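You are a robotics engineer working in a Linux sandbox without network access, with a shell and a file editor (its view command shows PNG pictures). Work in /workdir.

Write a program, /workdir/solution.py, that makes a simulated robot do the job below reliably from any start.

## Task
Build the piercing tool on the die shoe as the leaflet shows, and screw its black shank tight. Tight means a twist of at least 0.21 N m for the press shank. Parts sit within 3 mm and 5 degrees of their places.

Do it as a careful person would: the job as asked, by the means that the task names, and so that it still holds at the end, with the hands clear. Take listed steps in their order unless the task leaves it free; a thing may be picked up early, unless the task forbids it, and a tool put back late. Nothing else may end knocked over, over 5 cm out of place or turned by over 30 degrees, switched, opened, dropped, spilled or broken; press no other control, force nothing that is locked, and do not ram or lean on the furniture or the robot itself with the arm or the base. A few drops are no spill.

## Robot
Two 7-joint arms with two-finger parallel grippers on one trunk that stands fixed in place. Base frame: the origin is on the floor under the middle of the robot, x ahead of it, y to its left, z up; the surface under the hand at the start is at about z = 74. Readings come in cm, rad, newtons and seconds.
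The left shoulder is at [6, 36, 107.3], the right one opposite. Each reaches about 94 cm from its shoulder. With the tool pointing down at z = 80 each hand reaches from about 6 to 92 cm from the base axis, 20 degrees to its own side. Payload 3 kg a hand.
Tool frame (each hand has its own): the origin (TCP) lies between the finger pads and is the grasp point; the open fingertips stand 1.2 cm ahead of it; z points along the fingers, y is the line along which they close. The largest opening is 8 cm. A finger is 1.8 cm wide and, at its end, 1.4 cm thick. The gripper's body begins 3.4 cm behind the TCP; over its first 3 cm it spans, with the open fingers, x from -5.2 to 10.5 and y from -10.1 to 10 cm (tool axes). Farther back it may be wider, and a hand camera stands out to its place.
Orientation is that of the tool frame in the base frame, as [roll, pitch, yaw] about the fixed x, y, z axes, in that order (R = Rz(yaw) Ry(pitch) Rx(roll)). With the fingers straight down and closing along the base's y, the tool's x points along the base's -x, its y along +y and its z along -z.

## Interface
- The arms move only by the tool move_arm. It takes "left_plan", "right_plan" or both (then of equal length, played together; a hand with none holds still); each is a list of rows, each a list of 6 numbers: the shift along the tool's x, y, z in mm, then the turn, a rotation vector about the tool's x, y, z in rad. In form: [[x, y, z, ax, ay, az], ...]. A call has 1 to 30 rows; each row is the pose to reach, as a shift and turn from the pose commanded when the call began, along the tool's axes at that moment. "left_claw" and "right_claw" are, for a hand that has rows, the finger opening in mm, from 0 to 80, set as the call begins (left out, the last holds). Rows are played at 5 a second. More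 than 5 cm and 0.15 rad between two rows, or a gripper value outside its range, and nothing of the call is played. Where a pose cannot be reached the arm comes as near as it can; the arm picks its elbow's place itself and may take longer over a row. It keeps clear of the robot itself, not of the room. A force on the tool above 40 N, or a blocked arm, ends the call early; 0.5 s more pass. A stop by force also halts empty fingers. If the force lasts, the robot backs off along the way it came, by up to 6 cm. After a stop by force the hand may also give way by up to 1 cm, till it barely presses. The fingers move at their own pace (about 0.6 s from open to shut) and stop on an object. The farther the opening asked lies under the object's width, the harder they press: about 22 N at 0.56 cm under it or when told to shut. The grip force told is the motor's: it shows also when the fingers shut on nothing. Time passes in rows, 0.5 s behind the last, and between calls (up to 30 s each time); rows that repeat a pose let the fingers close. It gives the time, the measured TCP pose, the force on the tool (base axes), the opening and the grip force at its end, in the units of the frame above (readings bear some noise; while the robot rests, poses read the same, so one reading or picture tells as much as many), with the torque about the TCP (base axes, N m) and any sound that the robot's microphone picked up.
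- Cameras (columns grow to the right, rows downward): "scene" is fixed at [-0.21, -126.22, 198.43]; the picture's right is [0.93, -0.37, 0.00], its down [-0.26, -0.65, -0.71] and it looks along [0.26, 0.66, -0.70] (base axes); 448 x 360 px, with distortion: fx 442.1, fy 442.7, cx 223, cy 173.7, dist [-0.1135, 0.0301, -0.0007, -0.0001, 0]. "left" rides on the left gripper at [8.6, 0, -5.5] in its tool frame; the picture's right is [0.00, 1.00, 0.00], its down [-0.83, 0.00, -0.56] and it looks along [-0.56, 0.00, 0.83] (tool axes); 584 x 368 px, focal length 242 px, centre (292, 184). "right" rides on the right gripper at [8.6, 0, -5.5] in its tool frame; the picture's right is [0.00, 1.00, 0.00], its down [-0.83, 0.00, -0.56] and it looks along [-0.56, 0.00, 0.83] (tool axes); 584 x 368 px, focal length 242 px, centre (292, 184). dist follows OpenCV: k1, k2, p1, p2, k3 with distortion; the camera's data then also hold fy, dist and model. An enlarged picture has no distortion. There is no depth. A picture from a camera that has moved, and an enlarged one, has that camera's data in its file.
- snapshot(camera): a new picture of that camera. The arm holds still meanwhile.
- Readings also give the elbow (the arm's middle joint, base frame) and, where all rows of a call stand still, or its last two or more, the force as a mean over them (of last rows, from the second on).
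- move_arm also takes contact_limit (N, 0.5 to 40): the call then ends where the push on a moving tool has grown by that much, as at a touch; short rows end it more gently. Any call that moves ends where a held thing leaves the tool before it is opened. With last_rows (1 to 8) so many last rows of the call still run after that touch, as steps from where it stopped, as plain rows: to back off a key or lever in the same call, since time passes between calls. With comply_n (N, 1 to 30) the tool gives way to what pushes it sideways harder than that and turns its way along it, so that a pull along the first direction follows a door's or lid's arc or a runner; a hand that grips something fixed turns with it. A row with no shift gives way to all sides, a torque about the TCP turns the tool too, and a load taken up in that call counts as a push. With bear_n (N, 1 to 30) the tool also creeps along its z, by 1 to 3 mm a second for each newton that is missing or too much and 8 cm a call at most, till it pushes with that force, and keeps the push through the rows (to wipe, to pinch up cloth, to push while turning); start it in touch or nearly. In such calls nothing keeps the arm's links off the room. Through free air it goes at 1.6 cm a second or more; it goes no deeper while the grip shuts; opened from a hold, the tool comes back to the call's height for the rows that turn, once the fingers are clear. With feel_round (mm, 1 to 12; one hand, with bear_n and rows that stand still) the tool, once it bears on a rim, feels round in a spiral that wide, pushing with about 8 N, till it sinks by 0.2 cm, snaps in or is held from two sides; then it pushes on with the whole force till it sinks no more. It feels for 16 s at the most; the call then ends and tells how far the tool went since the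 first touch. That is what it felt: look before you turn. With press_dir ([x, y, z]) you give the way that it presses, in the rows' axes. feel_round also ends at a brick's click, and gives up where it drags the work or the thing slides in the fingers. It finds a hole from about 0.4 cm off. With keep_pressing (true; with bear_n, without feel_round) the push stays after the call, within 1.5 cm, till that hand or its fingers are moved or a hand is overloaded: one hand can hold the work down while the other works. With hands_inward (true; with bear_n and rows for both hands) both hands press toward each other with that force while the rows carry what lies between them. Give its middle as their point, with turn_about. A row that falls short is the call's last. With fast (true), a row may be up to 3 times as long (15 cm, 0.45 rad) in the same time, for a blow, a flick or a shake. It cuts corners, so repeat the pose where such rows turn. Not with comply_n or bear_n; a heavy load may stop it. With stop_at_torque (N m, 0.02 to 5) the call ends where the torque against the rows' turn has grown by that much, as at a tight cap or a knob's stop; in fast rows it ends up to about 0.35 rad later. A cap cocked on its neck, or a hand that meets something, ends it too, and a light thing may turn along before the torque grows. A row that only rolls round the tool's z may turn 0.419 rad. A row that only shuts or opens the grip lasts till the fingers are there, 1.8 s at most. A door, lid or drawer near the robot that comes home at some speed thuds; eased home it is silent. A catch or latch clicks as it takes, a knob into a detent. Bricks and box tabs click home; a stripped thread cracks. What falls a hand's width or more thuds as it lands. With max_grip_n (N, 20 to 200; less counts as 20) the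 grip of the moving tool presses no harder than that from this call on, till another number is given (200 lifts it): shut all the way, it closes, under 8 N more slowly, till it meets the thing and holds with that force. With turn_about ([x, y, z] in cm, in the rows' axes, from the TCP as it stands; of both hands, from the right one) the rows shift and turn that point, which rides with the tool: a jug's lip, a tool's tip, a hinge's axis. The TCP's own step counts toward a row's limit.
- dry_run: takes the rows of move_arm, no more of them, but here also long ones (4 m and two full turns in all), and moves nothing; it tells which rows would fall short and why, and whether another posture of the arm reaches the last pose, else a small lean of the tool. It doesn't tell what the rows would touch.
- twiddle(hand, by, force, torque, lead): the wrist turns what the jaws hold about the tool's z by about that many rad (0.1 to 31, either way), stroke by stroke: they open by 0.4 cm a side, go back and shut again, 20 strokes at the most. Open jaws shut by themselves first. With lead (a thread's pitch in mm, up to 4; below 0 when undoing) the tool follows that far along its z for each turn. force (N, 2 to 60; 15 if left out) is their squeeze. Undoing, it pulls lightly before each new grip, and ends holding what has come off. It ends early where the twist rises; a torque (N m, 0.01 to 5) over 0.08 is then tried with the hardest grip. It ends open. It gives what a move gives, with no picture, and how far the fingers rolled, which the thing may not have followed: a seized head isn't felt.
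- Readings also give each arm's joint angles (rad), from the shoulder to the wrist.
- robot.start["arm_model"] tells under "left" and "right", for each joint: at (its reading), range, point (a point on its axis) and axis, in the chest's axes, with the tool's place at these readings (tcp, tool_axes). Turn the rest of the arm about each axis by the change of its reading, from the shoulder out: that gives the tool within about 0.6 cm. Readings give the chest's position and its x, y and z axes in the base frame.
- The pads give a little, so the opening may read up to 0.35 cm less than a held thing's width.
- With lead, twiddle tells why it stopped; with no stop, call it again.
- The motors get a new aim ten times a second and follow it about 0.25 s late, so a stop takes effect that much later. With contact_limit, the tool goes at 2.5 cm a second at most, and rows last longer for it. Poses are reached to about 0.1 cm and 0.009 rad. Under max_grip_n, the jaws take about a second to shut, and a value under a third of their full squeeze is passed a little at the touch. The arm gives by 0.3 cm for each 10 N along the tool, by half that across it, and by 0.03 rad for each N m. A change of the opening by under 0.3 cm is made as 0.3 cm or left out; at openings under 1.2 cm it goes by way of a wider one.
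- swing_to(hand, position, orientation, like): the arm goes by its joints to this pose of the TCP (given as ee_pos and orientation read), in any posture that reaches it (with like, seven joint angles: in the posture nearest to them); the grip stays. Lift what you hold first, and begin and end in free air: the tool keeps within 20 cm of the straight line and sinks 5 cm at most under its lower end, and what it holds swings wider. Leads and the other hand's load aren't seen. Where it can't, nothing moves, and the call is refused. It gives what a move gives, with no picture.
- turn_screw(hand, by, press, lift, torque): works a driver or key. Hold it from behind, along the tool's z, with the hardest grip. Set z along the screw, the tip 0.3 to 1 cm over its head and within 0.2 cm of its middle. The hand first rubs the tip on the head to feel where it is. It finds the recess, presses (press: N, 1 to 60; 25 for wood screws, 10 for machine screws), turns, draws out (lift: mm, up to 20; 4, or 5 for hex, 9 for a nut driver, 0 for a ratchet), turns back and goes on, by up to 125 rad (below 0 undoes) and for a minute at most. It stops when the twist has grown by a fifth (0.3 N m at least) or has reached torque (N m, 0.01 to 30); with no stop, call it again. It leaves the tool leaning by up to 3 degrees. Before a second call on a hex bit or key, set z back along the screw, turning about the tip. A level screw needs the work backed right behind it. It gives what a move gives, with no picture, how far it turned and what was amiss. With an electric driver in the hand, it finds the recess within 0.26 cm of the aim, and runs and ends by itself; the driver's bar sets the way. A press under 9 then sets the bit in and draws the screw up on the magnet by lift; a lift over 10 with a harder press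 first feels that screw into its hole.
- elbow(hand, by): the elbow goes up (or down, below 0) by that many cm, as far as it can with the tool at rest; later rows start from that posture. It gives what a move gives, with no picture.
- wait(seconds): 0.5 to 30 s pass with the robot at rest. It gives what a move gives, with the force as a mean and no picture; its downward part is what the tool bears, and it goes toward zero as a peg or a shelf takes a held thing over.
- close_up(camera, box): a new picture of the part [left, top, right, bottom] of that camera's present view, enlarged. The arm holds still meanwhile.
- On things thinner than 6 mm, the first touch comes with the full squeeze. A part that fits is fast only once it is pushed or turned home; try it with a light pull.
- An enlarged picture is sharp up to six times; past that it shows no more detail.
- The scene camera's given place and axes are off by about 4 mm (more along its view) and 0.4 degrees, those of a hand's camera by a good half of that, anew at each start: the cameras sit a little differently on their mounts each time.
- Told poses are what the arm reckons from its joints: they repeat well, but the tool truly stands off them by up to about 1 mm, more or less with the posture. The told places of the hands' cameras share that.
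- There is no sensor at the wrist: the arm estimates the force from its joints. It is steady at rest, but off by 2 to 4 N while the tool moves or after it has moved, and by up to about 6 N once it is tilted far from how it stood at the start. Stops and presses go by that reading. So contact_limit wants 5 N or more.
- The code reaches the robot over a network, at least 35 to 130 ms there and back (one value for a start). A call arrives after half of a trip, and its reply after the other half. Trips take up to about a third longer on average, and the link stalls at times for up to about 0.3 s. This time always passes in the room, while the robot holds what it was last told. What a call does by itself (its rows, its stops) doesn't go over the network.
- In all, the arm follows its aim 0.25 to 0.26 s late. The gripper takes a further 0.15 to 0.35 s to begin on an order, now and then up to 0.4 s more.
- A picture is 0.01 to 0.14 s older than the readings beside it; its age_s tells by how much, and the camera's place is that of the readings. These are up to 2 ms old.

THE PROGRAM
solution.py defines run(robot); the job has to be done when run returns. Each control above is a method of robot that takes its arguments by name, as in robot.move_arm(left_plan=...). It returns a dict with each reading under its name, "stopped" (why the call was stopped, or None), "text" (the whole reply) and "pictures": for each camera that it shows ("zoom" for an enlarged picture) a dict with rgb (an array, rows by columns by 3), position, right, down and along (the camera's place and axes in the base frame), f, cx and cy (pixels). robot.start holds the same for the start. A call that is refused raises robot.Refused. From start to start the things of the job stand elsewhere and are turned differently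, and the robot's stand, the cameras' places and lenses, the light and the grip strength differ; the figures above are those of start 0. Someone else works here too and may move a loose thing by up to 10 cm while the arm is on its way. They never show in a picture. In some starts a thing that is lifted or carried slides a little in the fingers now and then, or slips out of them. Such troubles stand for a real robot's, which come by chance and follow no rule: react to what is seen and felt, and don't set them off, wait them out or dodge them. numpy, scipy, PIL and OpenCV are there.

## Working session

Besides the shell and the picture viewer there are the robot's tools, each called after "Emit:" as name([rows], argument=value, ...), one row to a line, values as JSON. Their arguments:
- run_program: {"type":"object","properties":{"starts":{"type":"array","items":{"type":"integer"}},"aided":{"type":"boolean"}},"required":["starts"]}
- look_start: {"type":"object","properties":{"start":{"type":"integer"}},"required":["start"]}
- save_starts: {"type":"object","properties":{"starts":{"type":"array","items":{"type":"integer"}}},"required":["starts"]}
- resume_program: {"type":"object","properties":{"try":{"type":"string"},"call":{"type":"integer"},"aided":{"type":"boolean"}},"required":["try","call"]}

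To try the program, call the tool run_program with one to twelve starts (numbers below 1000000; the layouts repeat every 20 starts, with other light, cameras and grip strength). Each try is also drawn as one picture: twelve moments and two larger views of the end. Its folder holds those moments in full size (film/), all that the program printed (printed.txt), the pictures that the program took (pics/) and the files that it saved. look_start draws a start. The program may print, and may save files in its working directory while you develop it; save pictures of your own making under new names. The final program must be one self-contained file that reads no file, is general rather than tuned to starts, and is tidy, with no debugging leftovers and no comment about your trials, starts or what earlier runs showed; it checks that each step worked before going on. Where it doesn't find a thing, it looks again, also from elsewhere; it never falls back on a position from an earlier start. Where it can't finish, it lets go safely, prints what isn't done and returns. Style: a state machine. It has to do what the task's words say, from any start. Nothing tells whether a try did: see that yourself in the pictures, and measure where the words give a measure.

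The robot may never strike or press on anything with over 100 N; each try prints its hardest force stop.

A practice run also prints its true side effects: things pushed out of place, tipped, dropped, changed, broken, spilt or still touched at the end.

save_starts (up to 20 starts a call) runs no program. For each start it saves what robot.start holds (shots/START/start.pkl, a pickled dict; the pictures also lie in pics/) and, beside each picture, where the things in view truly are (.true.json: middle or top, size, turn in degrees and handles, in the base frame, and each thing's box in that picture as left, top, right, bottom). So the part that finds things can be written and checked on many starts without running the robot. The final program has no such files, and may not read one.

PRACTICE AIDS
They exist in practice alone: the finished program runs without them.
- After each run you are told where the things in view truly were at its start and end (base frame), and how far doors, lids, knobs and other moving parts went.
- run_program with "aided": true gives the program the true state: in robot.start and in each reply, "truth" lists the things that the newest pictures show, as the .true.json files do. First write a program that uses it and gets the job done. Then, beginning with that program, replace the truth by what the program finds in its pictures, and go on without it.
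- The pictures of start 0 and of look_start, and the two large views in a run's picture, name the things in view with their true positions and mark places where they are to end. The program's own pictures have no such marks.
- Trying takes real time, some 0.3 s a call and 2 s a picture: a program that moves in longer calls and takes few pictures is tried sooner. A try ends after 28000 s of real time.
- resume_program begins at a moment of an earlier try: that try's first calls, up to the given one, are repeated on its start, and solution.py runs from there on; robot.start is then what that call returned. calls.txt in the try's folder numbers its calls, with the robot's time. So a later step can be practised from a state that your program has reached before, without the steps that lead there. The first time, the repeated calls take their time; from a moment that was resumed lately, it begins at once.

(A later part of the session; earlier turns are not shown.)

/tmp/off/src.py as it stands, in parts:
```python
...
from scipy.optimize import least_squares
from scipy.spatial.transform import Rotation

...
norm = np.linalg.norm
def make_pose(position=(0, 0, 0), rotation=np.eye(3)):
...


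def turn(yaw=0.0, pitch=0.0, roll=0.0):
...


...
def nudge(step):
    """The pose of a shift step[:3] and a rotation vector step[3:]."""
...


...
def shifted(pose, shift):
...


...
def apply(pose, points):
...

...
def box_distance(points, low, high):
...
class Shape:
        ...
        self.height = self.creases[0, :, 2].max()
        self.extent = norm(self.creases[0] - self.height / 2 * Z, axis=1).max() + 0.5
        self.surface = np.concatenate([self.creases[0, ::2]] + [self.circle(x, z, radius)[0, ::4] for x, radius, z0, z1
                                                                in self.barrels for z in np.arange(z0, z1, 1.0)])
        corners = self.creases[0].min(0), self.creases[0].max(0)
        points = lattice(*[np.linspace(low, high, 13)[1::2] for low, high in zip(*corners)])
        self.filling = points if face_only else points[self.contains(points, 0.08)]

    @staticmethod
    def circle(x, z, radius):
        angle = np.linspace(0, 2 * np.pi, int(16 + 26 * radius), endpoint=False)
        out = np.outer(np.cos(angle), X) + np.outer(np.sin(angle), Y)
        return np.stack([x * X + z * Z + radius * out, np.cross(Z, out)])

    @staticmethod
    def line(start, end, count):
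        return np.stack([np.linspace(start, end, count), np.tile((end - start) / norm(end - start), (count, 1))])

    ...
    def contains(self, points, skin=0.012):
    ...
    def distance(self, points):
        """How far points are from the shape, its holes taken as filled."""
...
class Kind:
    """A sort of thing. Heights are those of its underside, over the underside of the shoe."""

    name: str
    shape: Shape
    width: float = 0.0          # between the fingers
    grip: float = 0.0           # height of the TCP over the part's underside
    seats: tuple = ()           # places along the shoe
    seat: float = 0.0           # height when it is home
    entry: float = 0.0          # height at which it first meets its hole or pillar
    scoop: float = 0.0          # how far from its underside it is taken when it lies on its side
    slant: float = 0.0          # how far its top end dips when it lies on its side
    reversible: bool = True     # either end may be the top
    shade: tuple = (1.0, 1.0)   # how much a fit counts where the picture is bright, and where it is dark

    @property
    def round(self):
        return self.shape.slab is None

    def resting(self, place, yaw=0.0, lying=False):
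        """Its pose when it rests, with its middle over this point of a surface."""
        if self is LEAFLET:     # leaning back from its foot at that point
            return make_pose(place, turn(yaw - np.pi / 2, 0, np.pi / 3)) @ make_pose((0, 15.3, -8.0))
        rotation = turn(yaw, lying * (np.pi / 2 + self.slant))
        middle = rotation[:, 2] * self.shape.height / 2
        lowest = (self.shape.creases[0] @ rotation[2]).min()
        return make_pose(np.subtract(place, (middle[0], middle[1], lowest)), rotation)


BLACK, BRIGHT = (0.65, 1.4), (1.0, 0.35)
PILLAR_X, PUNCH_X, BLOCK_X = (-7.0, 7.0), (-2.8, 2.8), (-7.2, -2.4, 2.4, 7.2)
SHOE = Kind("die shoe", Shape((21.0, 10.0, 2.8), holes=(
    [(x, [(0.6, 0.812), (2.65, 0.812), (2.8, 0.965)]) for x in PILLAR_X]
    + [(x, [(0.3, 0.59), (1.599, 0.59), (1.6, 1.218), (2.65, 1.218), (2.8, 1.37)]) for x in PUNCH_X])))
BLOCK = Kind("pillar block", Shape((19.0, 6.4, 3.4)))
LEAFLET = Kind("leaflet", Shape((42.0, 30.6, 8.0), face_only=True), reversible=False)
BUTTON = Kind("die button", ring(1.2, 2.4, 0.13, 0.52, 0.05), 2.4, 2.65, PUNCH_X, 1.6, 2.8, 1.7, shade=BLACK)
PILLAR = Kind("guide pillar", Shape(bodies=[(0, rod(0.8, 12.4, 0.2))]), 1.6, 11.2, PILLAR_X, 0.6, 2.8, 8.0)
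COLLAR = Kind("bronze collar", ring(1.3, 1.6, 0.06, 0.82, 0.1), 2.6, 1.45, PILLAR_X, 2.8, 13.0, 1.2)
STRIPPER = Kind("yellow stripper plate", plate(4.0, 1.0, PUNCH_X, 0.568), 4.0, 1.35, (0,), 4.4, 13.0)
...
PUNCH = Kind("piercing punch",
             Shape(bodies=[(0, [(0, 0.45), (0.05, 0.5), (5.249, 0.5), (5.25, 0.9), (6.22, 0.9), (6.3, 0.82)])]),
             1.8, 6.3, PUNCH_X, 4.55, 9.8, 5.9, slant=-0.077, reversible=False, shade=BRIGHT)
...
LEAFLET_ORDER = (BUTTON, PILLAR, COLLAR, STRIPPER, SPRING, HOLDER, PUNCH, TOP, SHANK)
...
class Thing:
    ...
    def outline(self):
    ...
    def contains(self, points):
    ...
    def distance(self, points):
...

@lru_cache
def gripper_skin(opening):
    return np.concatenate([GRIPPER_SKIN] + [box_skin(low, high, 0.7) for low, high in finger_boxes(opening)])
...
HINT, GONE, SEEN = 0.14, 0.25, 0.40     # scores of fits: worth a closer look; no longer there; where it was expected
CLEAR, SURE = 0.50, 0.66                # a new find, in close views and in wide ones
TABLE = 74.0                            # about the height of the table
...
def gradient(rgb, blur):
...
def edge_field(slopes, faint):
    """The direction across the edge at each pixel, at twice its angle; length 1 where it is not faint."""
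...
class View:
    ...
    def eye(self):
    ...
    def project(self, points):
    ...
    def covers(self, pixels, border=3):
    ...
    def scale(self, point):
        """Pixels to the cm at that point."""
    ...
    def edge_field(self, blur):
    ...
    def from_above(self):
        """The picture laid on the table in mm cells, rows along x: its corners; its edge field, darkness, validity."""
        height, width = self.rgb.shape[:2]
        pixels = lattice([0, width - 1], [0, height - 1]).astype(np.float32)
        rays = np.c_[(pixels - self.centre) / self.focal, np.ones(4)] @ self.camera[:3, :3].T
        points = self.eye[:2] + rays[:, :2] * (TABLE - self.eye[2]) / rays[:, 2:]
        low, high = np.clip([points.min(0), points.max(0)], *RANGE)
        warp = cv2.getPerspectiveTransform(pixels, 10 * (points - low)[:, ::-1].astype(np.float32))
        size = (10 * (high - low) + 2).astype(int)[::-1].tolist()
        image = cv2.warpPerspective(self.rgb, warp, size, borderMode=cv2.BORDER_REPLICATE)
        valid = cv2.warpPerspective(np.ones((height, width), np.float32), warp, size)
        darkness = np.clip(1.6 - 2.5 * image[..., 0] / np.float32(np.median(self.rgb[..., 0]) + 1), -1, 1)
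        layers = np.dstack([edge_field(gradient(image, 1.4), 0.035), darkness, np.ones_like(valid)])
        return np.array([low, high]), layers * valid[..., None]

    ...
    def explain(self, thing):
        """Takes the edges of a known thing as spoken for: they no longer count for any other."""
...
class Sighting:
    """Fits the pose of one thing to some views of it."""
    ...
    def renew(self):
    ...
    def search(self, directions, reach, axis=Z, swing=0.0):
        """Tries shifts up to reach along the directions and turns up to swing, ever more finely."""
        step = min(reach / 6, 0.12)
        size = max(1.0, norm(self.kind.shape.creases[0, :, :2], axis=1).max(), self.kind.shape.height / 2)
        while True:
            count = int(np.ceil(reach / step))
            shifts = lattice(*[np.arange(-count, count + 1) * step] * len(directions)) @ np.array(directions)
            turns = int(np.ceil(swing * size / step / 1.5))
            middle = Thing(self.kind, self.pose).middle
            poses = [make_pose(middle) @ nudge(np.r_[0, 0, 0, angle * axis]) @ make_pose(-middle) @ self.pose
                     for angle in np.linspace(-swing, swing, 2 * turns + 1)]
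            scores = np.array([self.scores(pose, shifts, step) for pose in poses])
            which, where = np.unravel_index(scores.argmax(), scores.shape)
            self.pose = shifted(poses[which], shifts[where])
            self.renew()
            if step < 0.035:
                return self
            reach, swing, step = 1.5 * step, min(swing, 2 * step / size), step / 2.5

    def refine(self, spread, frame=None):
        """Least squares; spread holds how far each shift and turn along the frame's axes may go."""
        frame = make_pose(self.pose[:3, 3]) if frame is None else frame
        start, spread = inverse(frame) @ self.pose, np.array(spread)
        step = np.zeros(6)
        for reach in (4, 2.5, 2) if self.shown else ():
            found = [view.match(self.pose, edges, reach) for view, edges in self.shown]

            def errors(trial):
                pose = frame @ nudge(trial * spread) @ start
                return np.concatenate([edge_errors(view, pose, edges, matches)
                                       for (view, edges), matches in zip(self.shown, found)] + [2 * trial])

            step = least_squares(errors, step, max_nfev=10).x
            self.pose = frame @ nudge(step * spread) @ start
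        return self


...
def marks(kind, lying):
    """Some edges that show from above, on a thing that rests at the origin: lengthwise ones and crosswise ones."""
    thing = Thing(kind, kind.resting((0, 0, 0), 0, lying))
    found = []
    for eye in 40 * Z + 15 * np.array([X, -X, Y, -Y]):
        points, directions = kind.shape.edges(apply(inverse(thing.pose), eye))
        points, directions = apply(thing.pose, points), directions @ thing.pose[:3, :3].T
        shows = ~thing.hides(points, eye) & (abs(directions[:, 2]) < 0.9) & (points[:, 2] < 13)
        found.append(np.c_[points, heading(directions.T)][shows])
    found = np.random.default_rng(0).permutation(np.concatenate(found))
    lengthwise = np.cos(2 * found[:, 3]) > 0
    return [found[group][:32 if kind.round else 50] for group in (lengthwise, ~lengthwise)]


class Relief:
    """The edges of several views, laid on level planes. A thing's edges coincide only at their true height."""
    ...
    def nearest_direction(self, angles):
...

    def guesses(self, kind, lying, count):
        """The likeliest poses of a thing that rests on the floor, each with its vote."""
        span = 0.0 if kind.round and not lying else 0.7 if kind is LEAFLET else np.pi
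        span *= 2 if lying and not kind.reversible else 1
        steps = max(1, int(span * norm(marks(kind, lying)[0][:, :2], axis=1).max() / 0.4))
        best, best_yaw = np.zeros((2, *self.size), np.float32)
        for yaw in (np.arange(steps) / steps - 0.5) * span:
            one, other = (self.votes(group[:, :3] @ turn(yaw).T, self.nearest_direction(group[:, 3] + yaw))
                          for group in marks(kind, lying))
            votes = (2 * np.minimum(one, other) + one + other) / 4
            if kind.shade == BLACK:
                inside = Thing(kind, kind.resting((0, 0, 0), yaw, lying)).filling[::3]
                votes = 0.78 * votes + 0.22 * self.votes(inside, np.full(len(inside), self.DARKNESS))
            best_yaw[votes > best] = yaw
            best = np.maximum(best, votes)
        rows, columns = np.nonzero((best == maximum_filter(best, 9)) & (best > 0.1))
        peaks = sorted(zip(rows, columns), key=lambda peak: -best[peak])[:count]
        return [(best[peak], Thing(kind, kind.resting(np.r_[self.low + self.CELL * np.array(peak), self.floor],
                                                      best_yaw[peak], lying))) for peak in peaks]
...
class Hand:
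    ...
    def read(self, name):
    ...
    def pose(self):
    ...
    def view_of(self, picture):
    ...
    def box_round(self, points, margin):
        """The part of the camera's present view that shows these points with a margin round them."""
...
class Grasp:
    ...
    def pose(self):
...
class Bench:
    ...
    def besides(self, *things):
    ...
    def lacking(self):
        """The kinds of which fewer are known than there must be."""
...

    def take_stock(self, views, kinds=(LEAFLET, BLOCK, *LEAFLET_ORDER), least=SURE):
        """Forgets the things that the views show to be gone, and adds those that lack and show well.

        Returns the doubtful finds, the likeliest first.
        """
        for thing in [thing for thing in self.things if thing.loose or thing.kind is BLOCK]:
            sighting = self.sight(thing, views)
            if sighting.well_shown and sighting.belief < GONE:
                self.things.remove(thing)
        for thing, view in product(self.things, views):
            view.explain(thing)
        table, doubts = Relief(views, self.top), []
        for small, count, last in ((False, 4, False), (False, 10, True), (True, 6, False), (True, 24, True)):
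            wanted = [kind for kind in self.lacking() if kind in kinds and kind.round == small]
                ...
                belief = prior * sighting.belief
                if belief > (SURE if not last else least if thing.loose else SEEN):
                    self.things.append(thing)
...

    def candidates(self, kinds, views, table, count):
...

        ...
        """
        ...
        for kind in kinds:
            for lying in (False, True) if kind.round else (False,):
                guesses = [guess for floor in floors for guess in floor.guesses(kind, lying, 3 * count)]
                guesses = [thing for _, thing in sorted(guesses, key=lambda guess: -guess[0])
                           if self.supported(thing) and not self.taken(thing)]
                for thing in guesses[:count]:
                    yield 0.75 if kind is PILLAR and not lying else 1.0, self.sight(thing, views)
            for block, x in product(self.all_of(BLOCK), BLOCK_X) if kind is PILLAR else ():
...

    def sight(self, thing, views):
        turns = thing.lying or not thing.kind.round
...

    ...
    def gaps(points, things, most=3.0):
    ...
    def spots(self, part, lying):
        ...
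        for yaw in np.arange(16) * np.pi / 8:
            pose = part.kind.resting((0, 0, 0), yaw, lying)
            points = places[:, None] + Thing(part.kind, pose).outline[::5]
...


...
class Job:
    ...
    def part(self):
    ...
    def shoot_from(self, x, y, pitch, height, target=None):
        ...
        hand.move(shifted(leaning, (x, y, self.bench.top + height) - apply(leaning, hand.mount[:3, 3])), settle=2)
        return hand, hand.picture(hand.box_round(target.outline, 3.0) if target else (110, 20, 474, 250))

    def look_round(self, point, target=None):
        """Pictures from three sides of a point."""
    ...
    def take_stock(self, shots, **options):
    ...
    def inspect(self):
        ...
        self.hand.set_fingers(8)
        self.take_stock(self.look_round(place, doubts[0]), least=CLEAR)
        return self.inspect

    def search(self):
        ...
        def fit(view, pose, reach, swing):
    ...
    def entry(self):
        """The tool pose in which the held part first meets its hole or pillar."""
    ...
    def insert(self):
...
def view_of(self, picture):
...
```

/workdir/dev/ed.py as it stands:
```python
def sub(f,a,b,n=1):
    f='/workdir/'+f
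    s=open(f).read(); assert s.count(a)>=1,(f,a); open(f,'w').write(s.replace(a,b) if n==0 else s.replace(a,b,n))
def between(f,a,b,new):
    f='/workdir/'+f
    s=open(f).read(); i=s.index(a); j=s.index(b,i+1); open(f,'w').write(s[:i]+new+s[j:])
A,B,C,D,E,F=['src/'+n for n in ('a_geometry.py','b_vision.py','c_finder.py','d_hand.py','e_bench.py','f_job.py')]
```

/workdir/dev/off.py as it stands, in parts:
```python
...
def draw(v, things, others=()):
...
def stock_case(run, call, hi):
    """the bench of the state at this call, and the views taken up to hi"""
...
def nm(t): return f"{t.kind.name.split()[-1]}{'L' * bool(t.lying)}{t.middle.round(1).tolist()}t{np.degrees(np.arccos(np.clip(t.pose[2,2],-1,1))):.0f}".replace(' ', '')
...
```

View /workdir/pics/m.png

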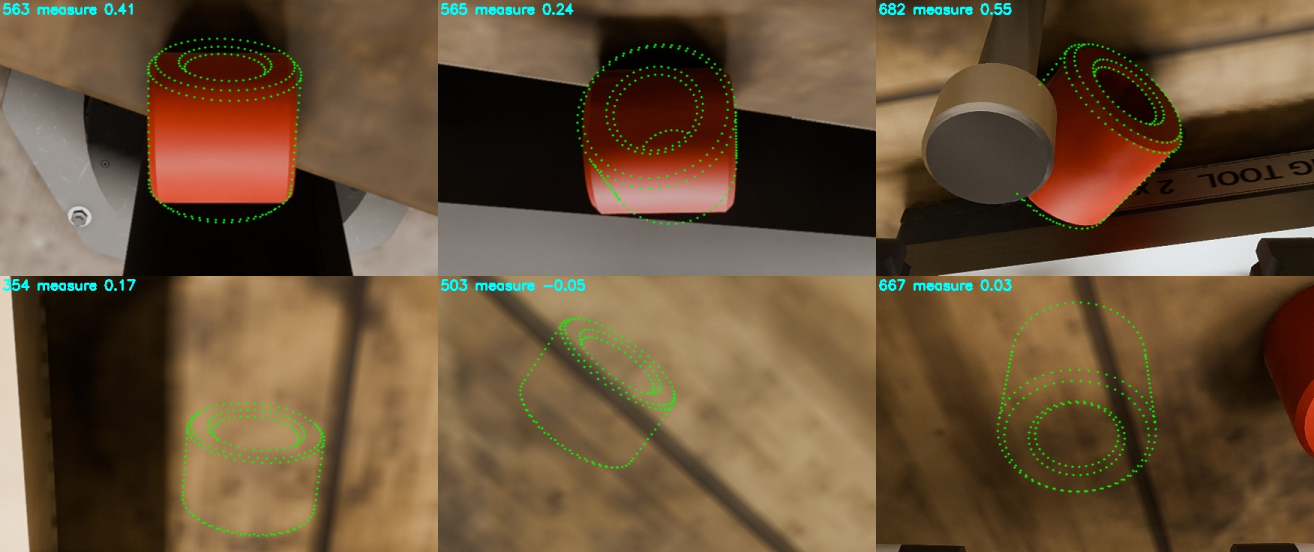

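```bash
cd /workdir && python3 - <<'E'
import sys; sys.path.insert(0,'dev')
from ed import *
between(A,"    def resting(self","BLACK, BRIGHT",'''    @property
    def postures(self):
        """The (tilt, roll) in which it rests on a level top: upright, and on its side if it is round."""
        return [(0.0, 0.0), (np.pi / 2 + self.slant, 0.0)][:1 + self.round]

    @property
    def leanings(self):
        """Those in which it may come to rest against something."""
        if not self.round:
            return [(tilt, 0.0) for tilt in (0.09, 0.18, 0.28, 0.4)] + [(0.0, roll) for roll in (0.25, 0.5, 0.75)]
        step = min(0.3, 1.6 / self.shape.height)
        return [(tilt, 0.0) for tilt in np.arange(step, 1.5 if self.reversible else 3.2, step)]

    def resting(self, place, yaw=0.0, posture=(0.0, 0.0)):
        """Its pose when it rests, with its middle over this point of a surface."""
        if self is LEAFLET:     # leaning back from its foot at that point
            return make_pose(place, turn(yaw - np.pi / 2, 0, np.pi / 3)) @ make_pose((0, 15.3, -8.0))
        rotation = turn(yaw, *posture)
        middle = rotation[:, 2] * self.shape.height / 2
        lowest = (self.shape.creases[0] @ rotation[2]).min()
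        return make_pose(np.subtract(place, (middle[0], middle[1], lowest)), rotation)


''')
sub(B,"""        image = cv2.warpPerspective(self.rgb, warp, size, borderMode=cv2.BORDER_REPLICATE)
        valid = cv2.warpPerspective(np.ones((height, width), np.float32), warp, size)
""","""        fineness = self.focal / (self.eye[2] - TABLE) / 10      # pixels to a cell
        image = cv2.GaussianBlur(self.rgb, (0, 0), max(0.1, 0.5 * (fineness - 1)))
        image = cv2.warpPerspective(image, warp, size, borderMode=cv2.BORDER_REPLICATE)
        valid = cv2.warpPerspective(np.ones((height, width), np.float32), warp, size)
        new = cv2.warpPerspective(cv2.erode(self.unexplained, None, iterations=int(2 * fineness) - 1), warp, size)
""")
sub(B,"edge_field(gradient(image, 1.4), 0.035), darkness","edge_field(gradient(image, 1.4), 0.035) * new[..., None], darkness")
sub(B,"int(2 * fineness) - 1)","max(0, int(2 * fineness) - 2))")
sub(B,"""    def refine(self, spread, frame=None):""",'''    def tumble(self):
        """Tries random shifts and turns of all sorts, ever smaller ones."""
        random = np.random.default_rng(0)
        for step in np.geomspace(0.25, 0.025, 15):
            middle, turns = Thing(self.kind, self.pose).middle, random.normal(size=(10, 3)) * step / self.kind.size
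            turns, shifts = np.r_[[np.zeros(3)], turns * (1, 1, not self.kind.round)], random.normal(size=(50, 3)) * step
            shifts[0] = 0
            poses = [make_pose(middle) @ nudge(np.r_[0, 0, 0, self.pose[:3, :3] @ angles]) @ make_pose(-middle)
                     @ self.pose for angles in turns]
            self.keep_best(poses, shifts, step)
        return self

    def keep_best(self, poses, shifts, step):
        scores = np.array([self.scores(pose, shifts, step) for pose in poses])
        which, where = np.unravel_index(scores.argmax(), scores.shape)
        self.pose = shifted(poses[which], shifts[where])
        self.renew()

    def refine(self, spread, frame=None):''')
between(B,"            scores = np.array([self.scores(pose, shifts, step) for pose in poses])\n            which","            if step < 0.035","            self.keep_best(poses, shifts, step)\n")
sub(B,"""        step = min(reach / 6, 0.12)
        size = max(1.0, norm(self.kind.shape.creases[0, :, :2], axis=1).max(), self.kind.shape.height / 2)
""","""        step, size = min(reach / 6, 0.12), self.kind.size
""")
sub(A,"""    @property
    def postures(self):""","""    @property
    def size(self):
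        return max(1.0, norm(self.shape.creases[0, :, :2], axis=1).max(), self.shape.height / 2)

    @property
    def postures(self):""")
sub(C,"@lru_cache\ndef marks(kind, lying):","@lru_cache(None)\ndef marks(kind, posture):")
sub(C,"kind.resting((0, 0, 0), 0, lying))","kind.resting((0, 0, 0), 0, posture))")
s=open('/workdir/'+C).read(); s=s[:s.index("    def guesses(")]+'''    def vote_maps(self, kind, posture, lift=0.0):
        """For each yaw of a thing in this posture, that high over the floor: the votes of all cells."""
        upright = not any(posture)
        span = 0.7 if kind is LEAFLET else 0.0 if kind.round and upright else 2 * np.pi
        if kind is not LEAFLET and (upright or kind.reversible and posture in kind.postures):
            span /= 2
        groups = marks(kind, posture)
        inside = Thing(kind, kind.resting(lift * Z, 0, posture)).filling[::3]
        steps = max(1, int(span * norm(groups[0][:, :2], axis=1).max() / 0.4))
        for yaw in (np.arange(steps) / steps - 0.5) * span:
            across = turn(yaw).T
            one, other = (self.votes(group[:, :3] @ across + lift * Z, self.nearest_direction(group[:, 3] + yaw))
                          for group in groups)
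            votes = (2 * np.minimum(one, other) + one + other) / 4
            if kind.shade == BLACK:
                votes = 0.78 * votes + 0.22 * self.votes(inside @ across, np.full(len(inside), self.DARKNESS))
            yield yaw, votes

    def thing_at(self, cell, kind, yaw, posture, lift=0.0):
        return Thing(kind, kind.resting(np.r_[self.low + self.CELL * np.array(cell), self.floor + lift], yaw, posture))

    def likeliest_places(self, kind, posture, count):
        """Things of this kind that may rest on the floor, each with its vote."""
        best, best_yaw = np.zeros((2, *self.size), np.float32)
        for yaw, votes in self.vote_maps(kind, posture):
            best_yaw[votes > best] = yaw
            best = np.maximum(best, votes)
        rows, columns = np.nonzero((best == maximum_filter(best, 9)) & (best > 0.1))
        peaks = sorted(zip(rows, columns), key=lambda peak: -best[peak])[:count]
        return [(best[peak], self.thing_at(peak, kind, best_yaw[peak], posture)) for peak in peaks]

    def likeliest_poses(self, kind, postures, lifts):
        """One thing of this kind in all these postures and at all these heights, the likeliest first."""
        found = [(votes.max(), np.unravel_index(votes.argmax(), votes.shape), kind, yaw, posture, lift)
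                 for posture, lift in product(postures, lifts) for yaw, votes in self.vote_maps(kind, posture, lift)]
        return (self.thing_at(*entry[1:]) for entry in sorted(found, key=lambda entry: -entry[0])[:600])


'''
open('/workdir/'+C,'w').write(s)
sub(E,"""            for lying in (False, True) if kind.round else (False,):
                guesses = [guess for floor in floors for guess in floor.guesses(kind, lying, 3 * count)]
""","""            for posture in kind.postures:
                guesses = [guess for floor in floors for guess in floor.likeliest_places(kind, posture, 3 * count)]
""")
sub(E,"yield 0.75 if kind is PILLAR and not lying else 1.0, self.sight(thing, views)","""astray = self.area is not None and box_distance(thing.middle[:2], *self.area) > 3
                    unlikely = astray or kind is PILLAR and not thing.lying
                    yield 0.75 if unlikely else 1.0, self.sight(thing, views)""")
sub(E,"BLOCK, *LEAFLET_ORDER), least=SURE):","BLOCK, *LEAFLET_ORDER)):")
sub(E,"if belief > (SURE if not last else least if thing.loose else SEEN):","if belief > (SEEN if last and not thing.loose else SURE):")
between(E,"    def sight(self","    @staticmethod\n    def gaps",'''    def identify(self, views, place):
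        """Adds the lacking thing that these close views of a place show, however it leans."""
        for thing, view in product(self.things, views):
            view.explain(thing)
        relief = Relief(views, self.top, np.array([place - 3, place + 3]))
        near = [thing for thing in self.things if thing.kind is not LEAFLET and thing.distance(place) < 10]
        highest = max([thing.outline[:, 2].max() for thing in near if not thing.kind.round] + [self.top])
        lifts = np.arange(0, highest - self.top + 0.4, 0.6)
        fits = []
        for leaning, least in ((False, SURE), (True, CLEAR)):
            for kind in [kind for kind in self.lacking() if kind.seats]:
                tried = []
                for thing in relief.likeliest_poses(kind, kind.leanings if leaning else kind.postures, lifts):
                    points = thing.outline
                    if len(tried) < 8 and all(KDTree(other).query(points)[0].max() > 0.7 for other in tried):
                        if self.touching(thing, 0.6) and not self.taken(thing, 0.25):
                            tried.append(points)
                            sighting = Sighting(thing, views, self.things).tumble()
                            fits.append((sighting.belief * sighting.well_shown, Thing(kind, sighting.pose)))
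            for belief, thing in sorted(fits, key=lambda fit: -fit[0]):
                if belief > least and self.touching(thing, 0.3) and not self.taken(thing):
                    self.things.append(thing)
                    return

    def sight(self, thing, views):
        turns = thing.lying or not thing.kind.round
        views = [view for view in views if view.covers(view.project(thing.outline)).any()]
        sighting = Sighting(thing, views, self.besides(thing))
        return sighting.search([X, Y], 0.4, Z, turns * 0.4 / thing.kind.shape.extent)

    def supported(self, thing):
        foot = np.r_[thing.middle[:2], thing.outline[:, 2].min() - 0.3]
        return foot[2] < self.top or any(other.distance(foot) < 0.6 for other in self.things)

    def touching(self, thing, gap):
        points = apply(thing.pose, thing.kind.shape.surface)
        return min(points[:, 2].min() - self.top, self.gaps(points, self.things).min()) < gap

    def taken(self, thing, share=0.1):
        """Whether something else fills more than this share of the room that the thing would need."""
        filling = thing.filling
        return any(other.contains(filling).mean() > share + 0.2 * ((thing.kind, other.kind) == (PILLAR, BLOCK))
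                   for other in self.things if box_distance(other.middle, filling.min(0), filling.max(0))
                   < other.kind.shape.extent)

''')
sub(A,"from scipy.spatial.transform","from scipy.spatial import KDTree\nfrom scipy.spatial.transform")
sub(E,"pose = part.kind.resting((0, 0, 0), yaw, lying)","pose = part.kind.resting((0, 0, 0), yaw, part.kind.postures[-lying])")
sub(F,"self.take_stock(self.look_round(place, doubts[0]), least=CLEAR)","bench.identify([hand.view_of(picture) for hand, picture in self.look_round(place, doubts[0])], place)")
sub(F,"hand.box_round(target.outline, 3.0)","hand.box_round(target.outline, 4.5)")
E
cat > t7.py <<'E'
import sys,re,time; sys.path.insert(0,'/workdir/dev')
from off import *
cases=[('035_start37',465,473,(39.5,-20.8,76)),('035_start37',457,465,(39.5,-18,76)),('035_start41',90,98,(46.6,7.9,78)),('035_start42',694,702,(57.1,7.9,75.6)),('035_start37',68,76,(35,-8.4,76)),('035_start42',547,555,(27,11,75.6)),('035_start43',176,184,(37.5,-3.6,76)),('035_start43',755,763,(48,3,76))]
ims=[]
for run,call,hi,place in cases:
    b,vs=stock_case(run,call,hi); n=len(b.things); t0=time.time()
    b.identify(vs,np.array(place)); dt=time.time()-t0
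    new=b.things[n:]
    print(run,call,len(vs),[round(v.scale(np.array(place))) for v in vs],f'{dt:.0f}s',[(nm(t),round(Sighting(t,vs,b.things[:n]).belief,2)) for t in new])
    ims.append(cv2.resize(draw(vs[-1],new,b.things[:n]),(438,276),interpolation=cv2.INTER_AREA))
while len(ims)%3: ims.append(ims[0]*0)
cv2.imwrite('/workdir/pics/m.png',np.vstack([np.hstack(ims[i:i+3]) for i in range(0,len(ims),3)]))
E
python3 t7.py
```

```text
035_start37 465 3 [23, 23, 23] 9s [('plate[39.5,-20.8,76.8]t6', np.float64(0.84))]
035_start37 457 3 [17, 16, 17] 8s [('plate[39.5,-20.8,76.8]t5', np.float64(0.82))]
035_start41 90 3 [42, 41, 42] 7s [('button[47.0,8.0,77.5]t19', np.float64(0.64))]
035_start42 694 3 [37, 37, 37] 5s [('springL[57.2,7.9,75.3]t90', np.float64(0.72))]
035_start37 68 3 [34, 32, 33] 9s [('shankL[33.8,-8.4,75.4]t95', np.float64(0.58))]
035_start42 547 3 [34, 34, 34] 3s [('springL[27.9,11.6,75.3]t90', np.float64(0.82))]
035_start43 176 3 [12, 12, 12] 4s [('button[37.1,-3.1,78.0]t3', np.float64(0.73))]
035_start43 755 3 [11, 12, 11] 14s []
```

View /workdir/pics/m.png

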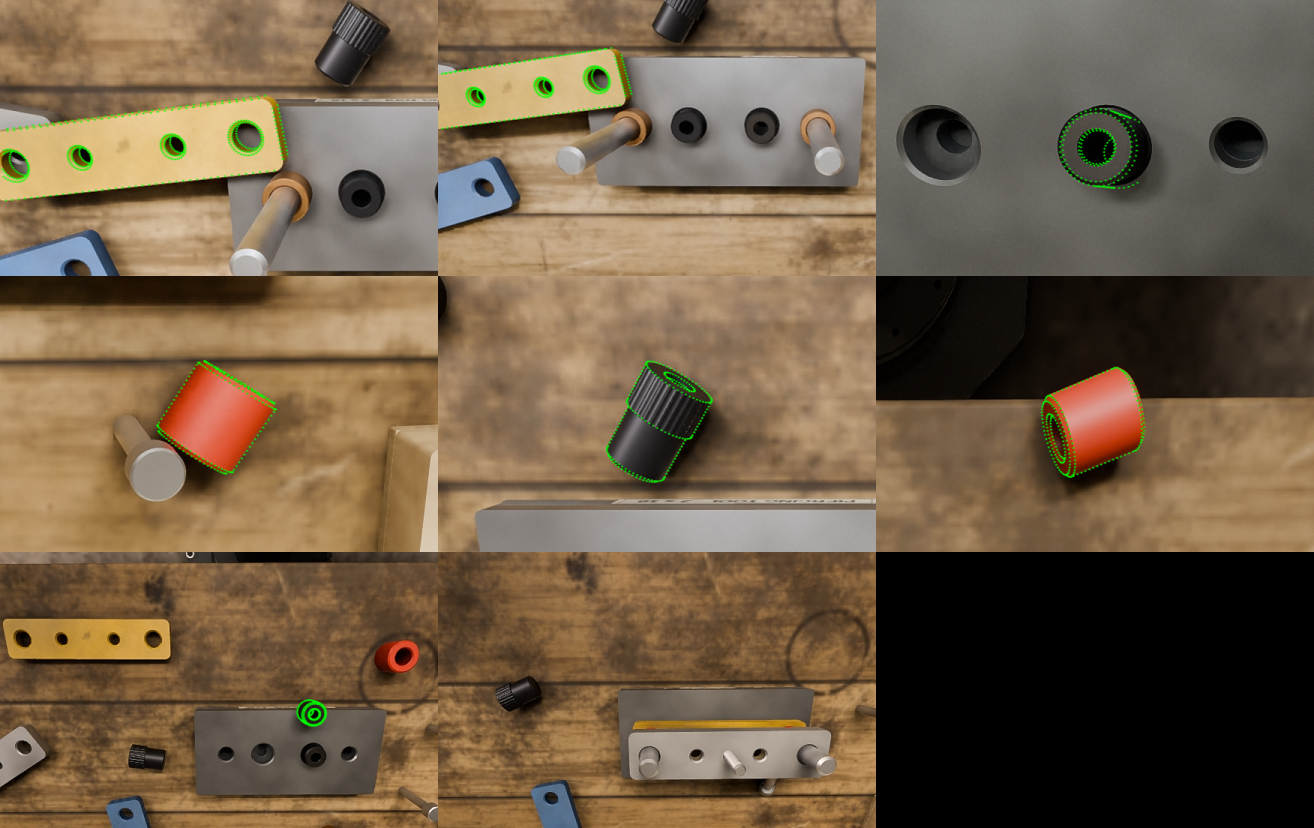

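```bash
cd /workdir && cat > t4.py <<'E'
import sys,re,time; sys.path.insert(0,'/workdir/dev')
from off import *
b,vs=stock_case('035_start42',694,702)
for t in b.things:
    if t.kind is PUNCH and t.middle[0]>50:
        s=Sighting(t,vs,b.besides(t)).tumble(); print(nm(t),nm(Thing(PUNCH,s.pose)),s.score)
n=len(b.things); b.identify(vs,np.array((57.1,7.9,75.6))); t=b.things[-1]
ims=[]
for v in vs:
    u=v.project(t.middle); ims.append(cv2.resize(cv2.getRectSubPix(draw(v,[t],b.things[:n]),(220,184),tuple(map(float,u))),None,fx=2,fy=2))
b,vs=stock_case('035_start41',90,98)
n=len(b.things); b.identify(vs,np.array((46.6,7.9,78))); t=b.things.pop()
for k in range(3):
    s=Sighting(t,vs,b.things).tumble(); t=Thing(t.kind,s.pose); print(nm(t),s.score)
s.refine([.2,.2,.2,.2,.2,.2]); t=Thing(t.kind,s.pose); print(nm(t),s.score)
for v in vs:
    u=v.project(t.middle); ims.append(cv2.resize(cv2.getRectSubPix(draw(v,[t],b.things[:n]),(220,184),tuple(map(float,u))),None,fx=2,fy=2))
cv2.imwrite('/workdir/pics/m.png',np.vstack([np.hstack(ims[i:i+3]) for i in range(0,len(ims),3)]))
E
python3 t4.py
```

```text
punch[58.2,5.0,77.1]t0 punch[58.0,4.9,76.7]t0 0.8286119225729041
button[46.9,7.7,77.5]t18 0.5903334269806996
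button[46.9,7.8,77.6]t18 0.6239865942215271
button[47.0,7.9,77.6]t19 0.6691300667542008
button[46.9,7.9,77.5]t17 0.592540556086378
```

View /workdir/pics/m.png

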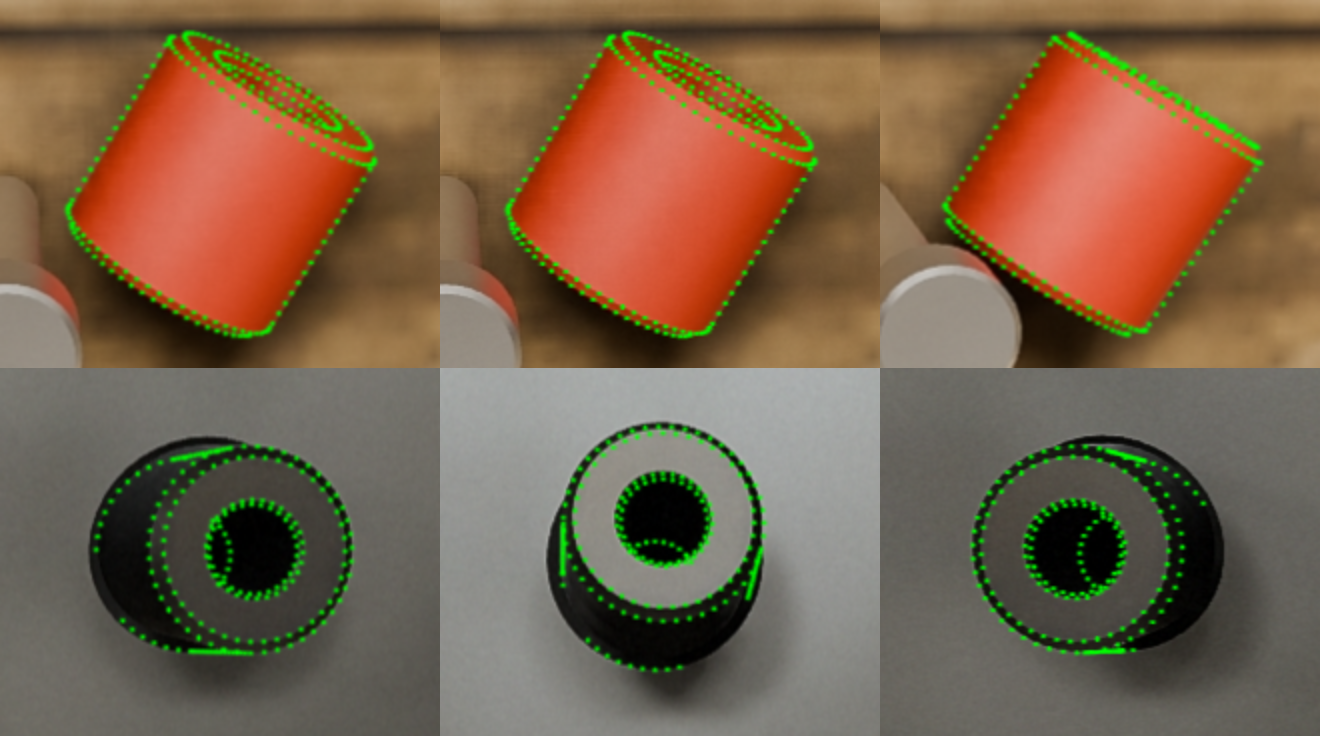

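```bash
cd /workdir && ls && wc -l src/*.py dev/*.py && cat mk.sh
```

```text
__pycache__
dev
f.sh
fits.py
fs.py
grips.pkl
lay.py
lg.sh
mk.sh
pics
res.sh
runs
shots
sm.sh
solution.py
src
src_ctx5
start0
t.py
t2.py
t3.py
t4.py
t5.py
t6.py
t7.py
zs.py
   323 src/a_geometry.py
   241 src/b_vision.py
    99 src/c_finder.py
   179 src/d_hand.py
   303 src/e_bench.py
   587 src/f_job.py
    23 dev/aid.py
    36 dev/base.py
    17 dev/drops.py
     7 dev/ed.py
    12 dev/feel.py
   127 dev/hooks.py
     2 dev/noscrew.py
    60 dev/off.py
   309 dev/old_job.py
     9 dev/probe.py
    10 dev/tw.py
    22 dev/u.py
    76 dev/v0.py
    17 dev/x.py
  2459 total
#!/bin/bash
# usage: mk.sh [extra dev files]; "mk.sh final" builds without hooks
cd /workdir
cat src/[a-z]_*.py > solution.py
if [ "$1" != final ]; then cat dev/hooks.py "$@" >> solution.py; fi
python3 -m py_compile solution.py && wc -l solution.py
```

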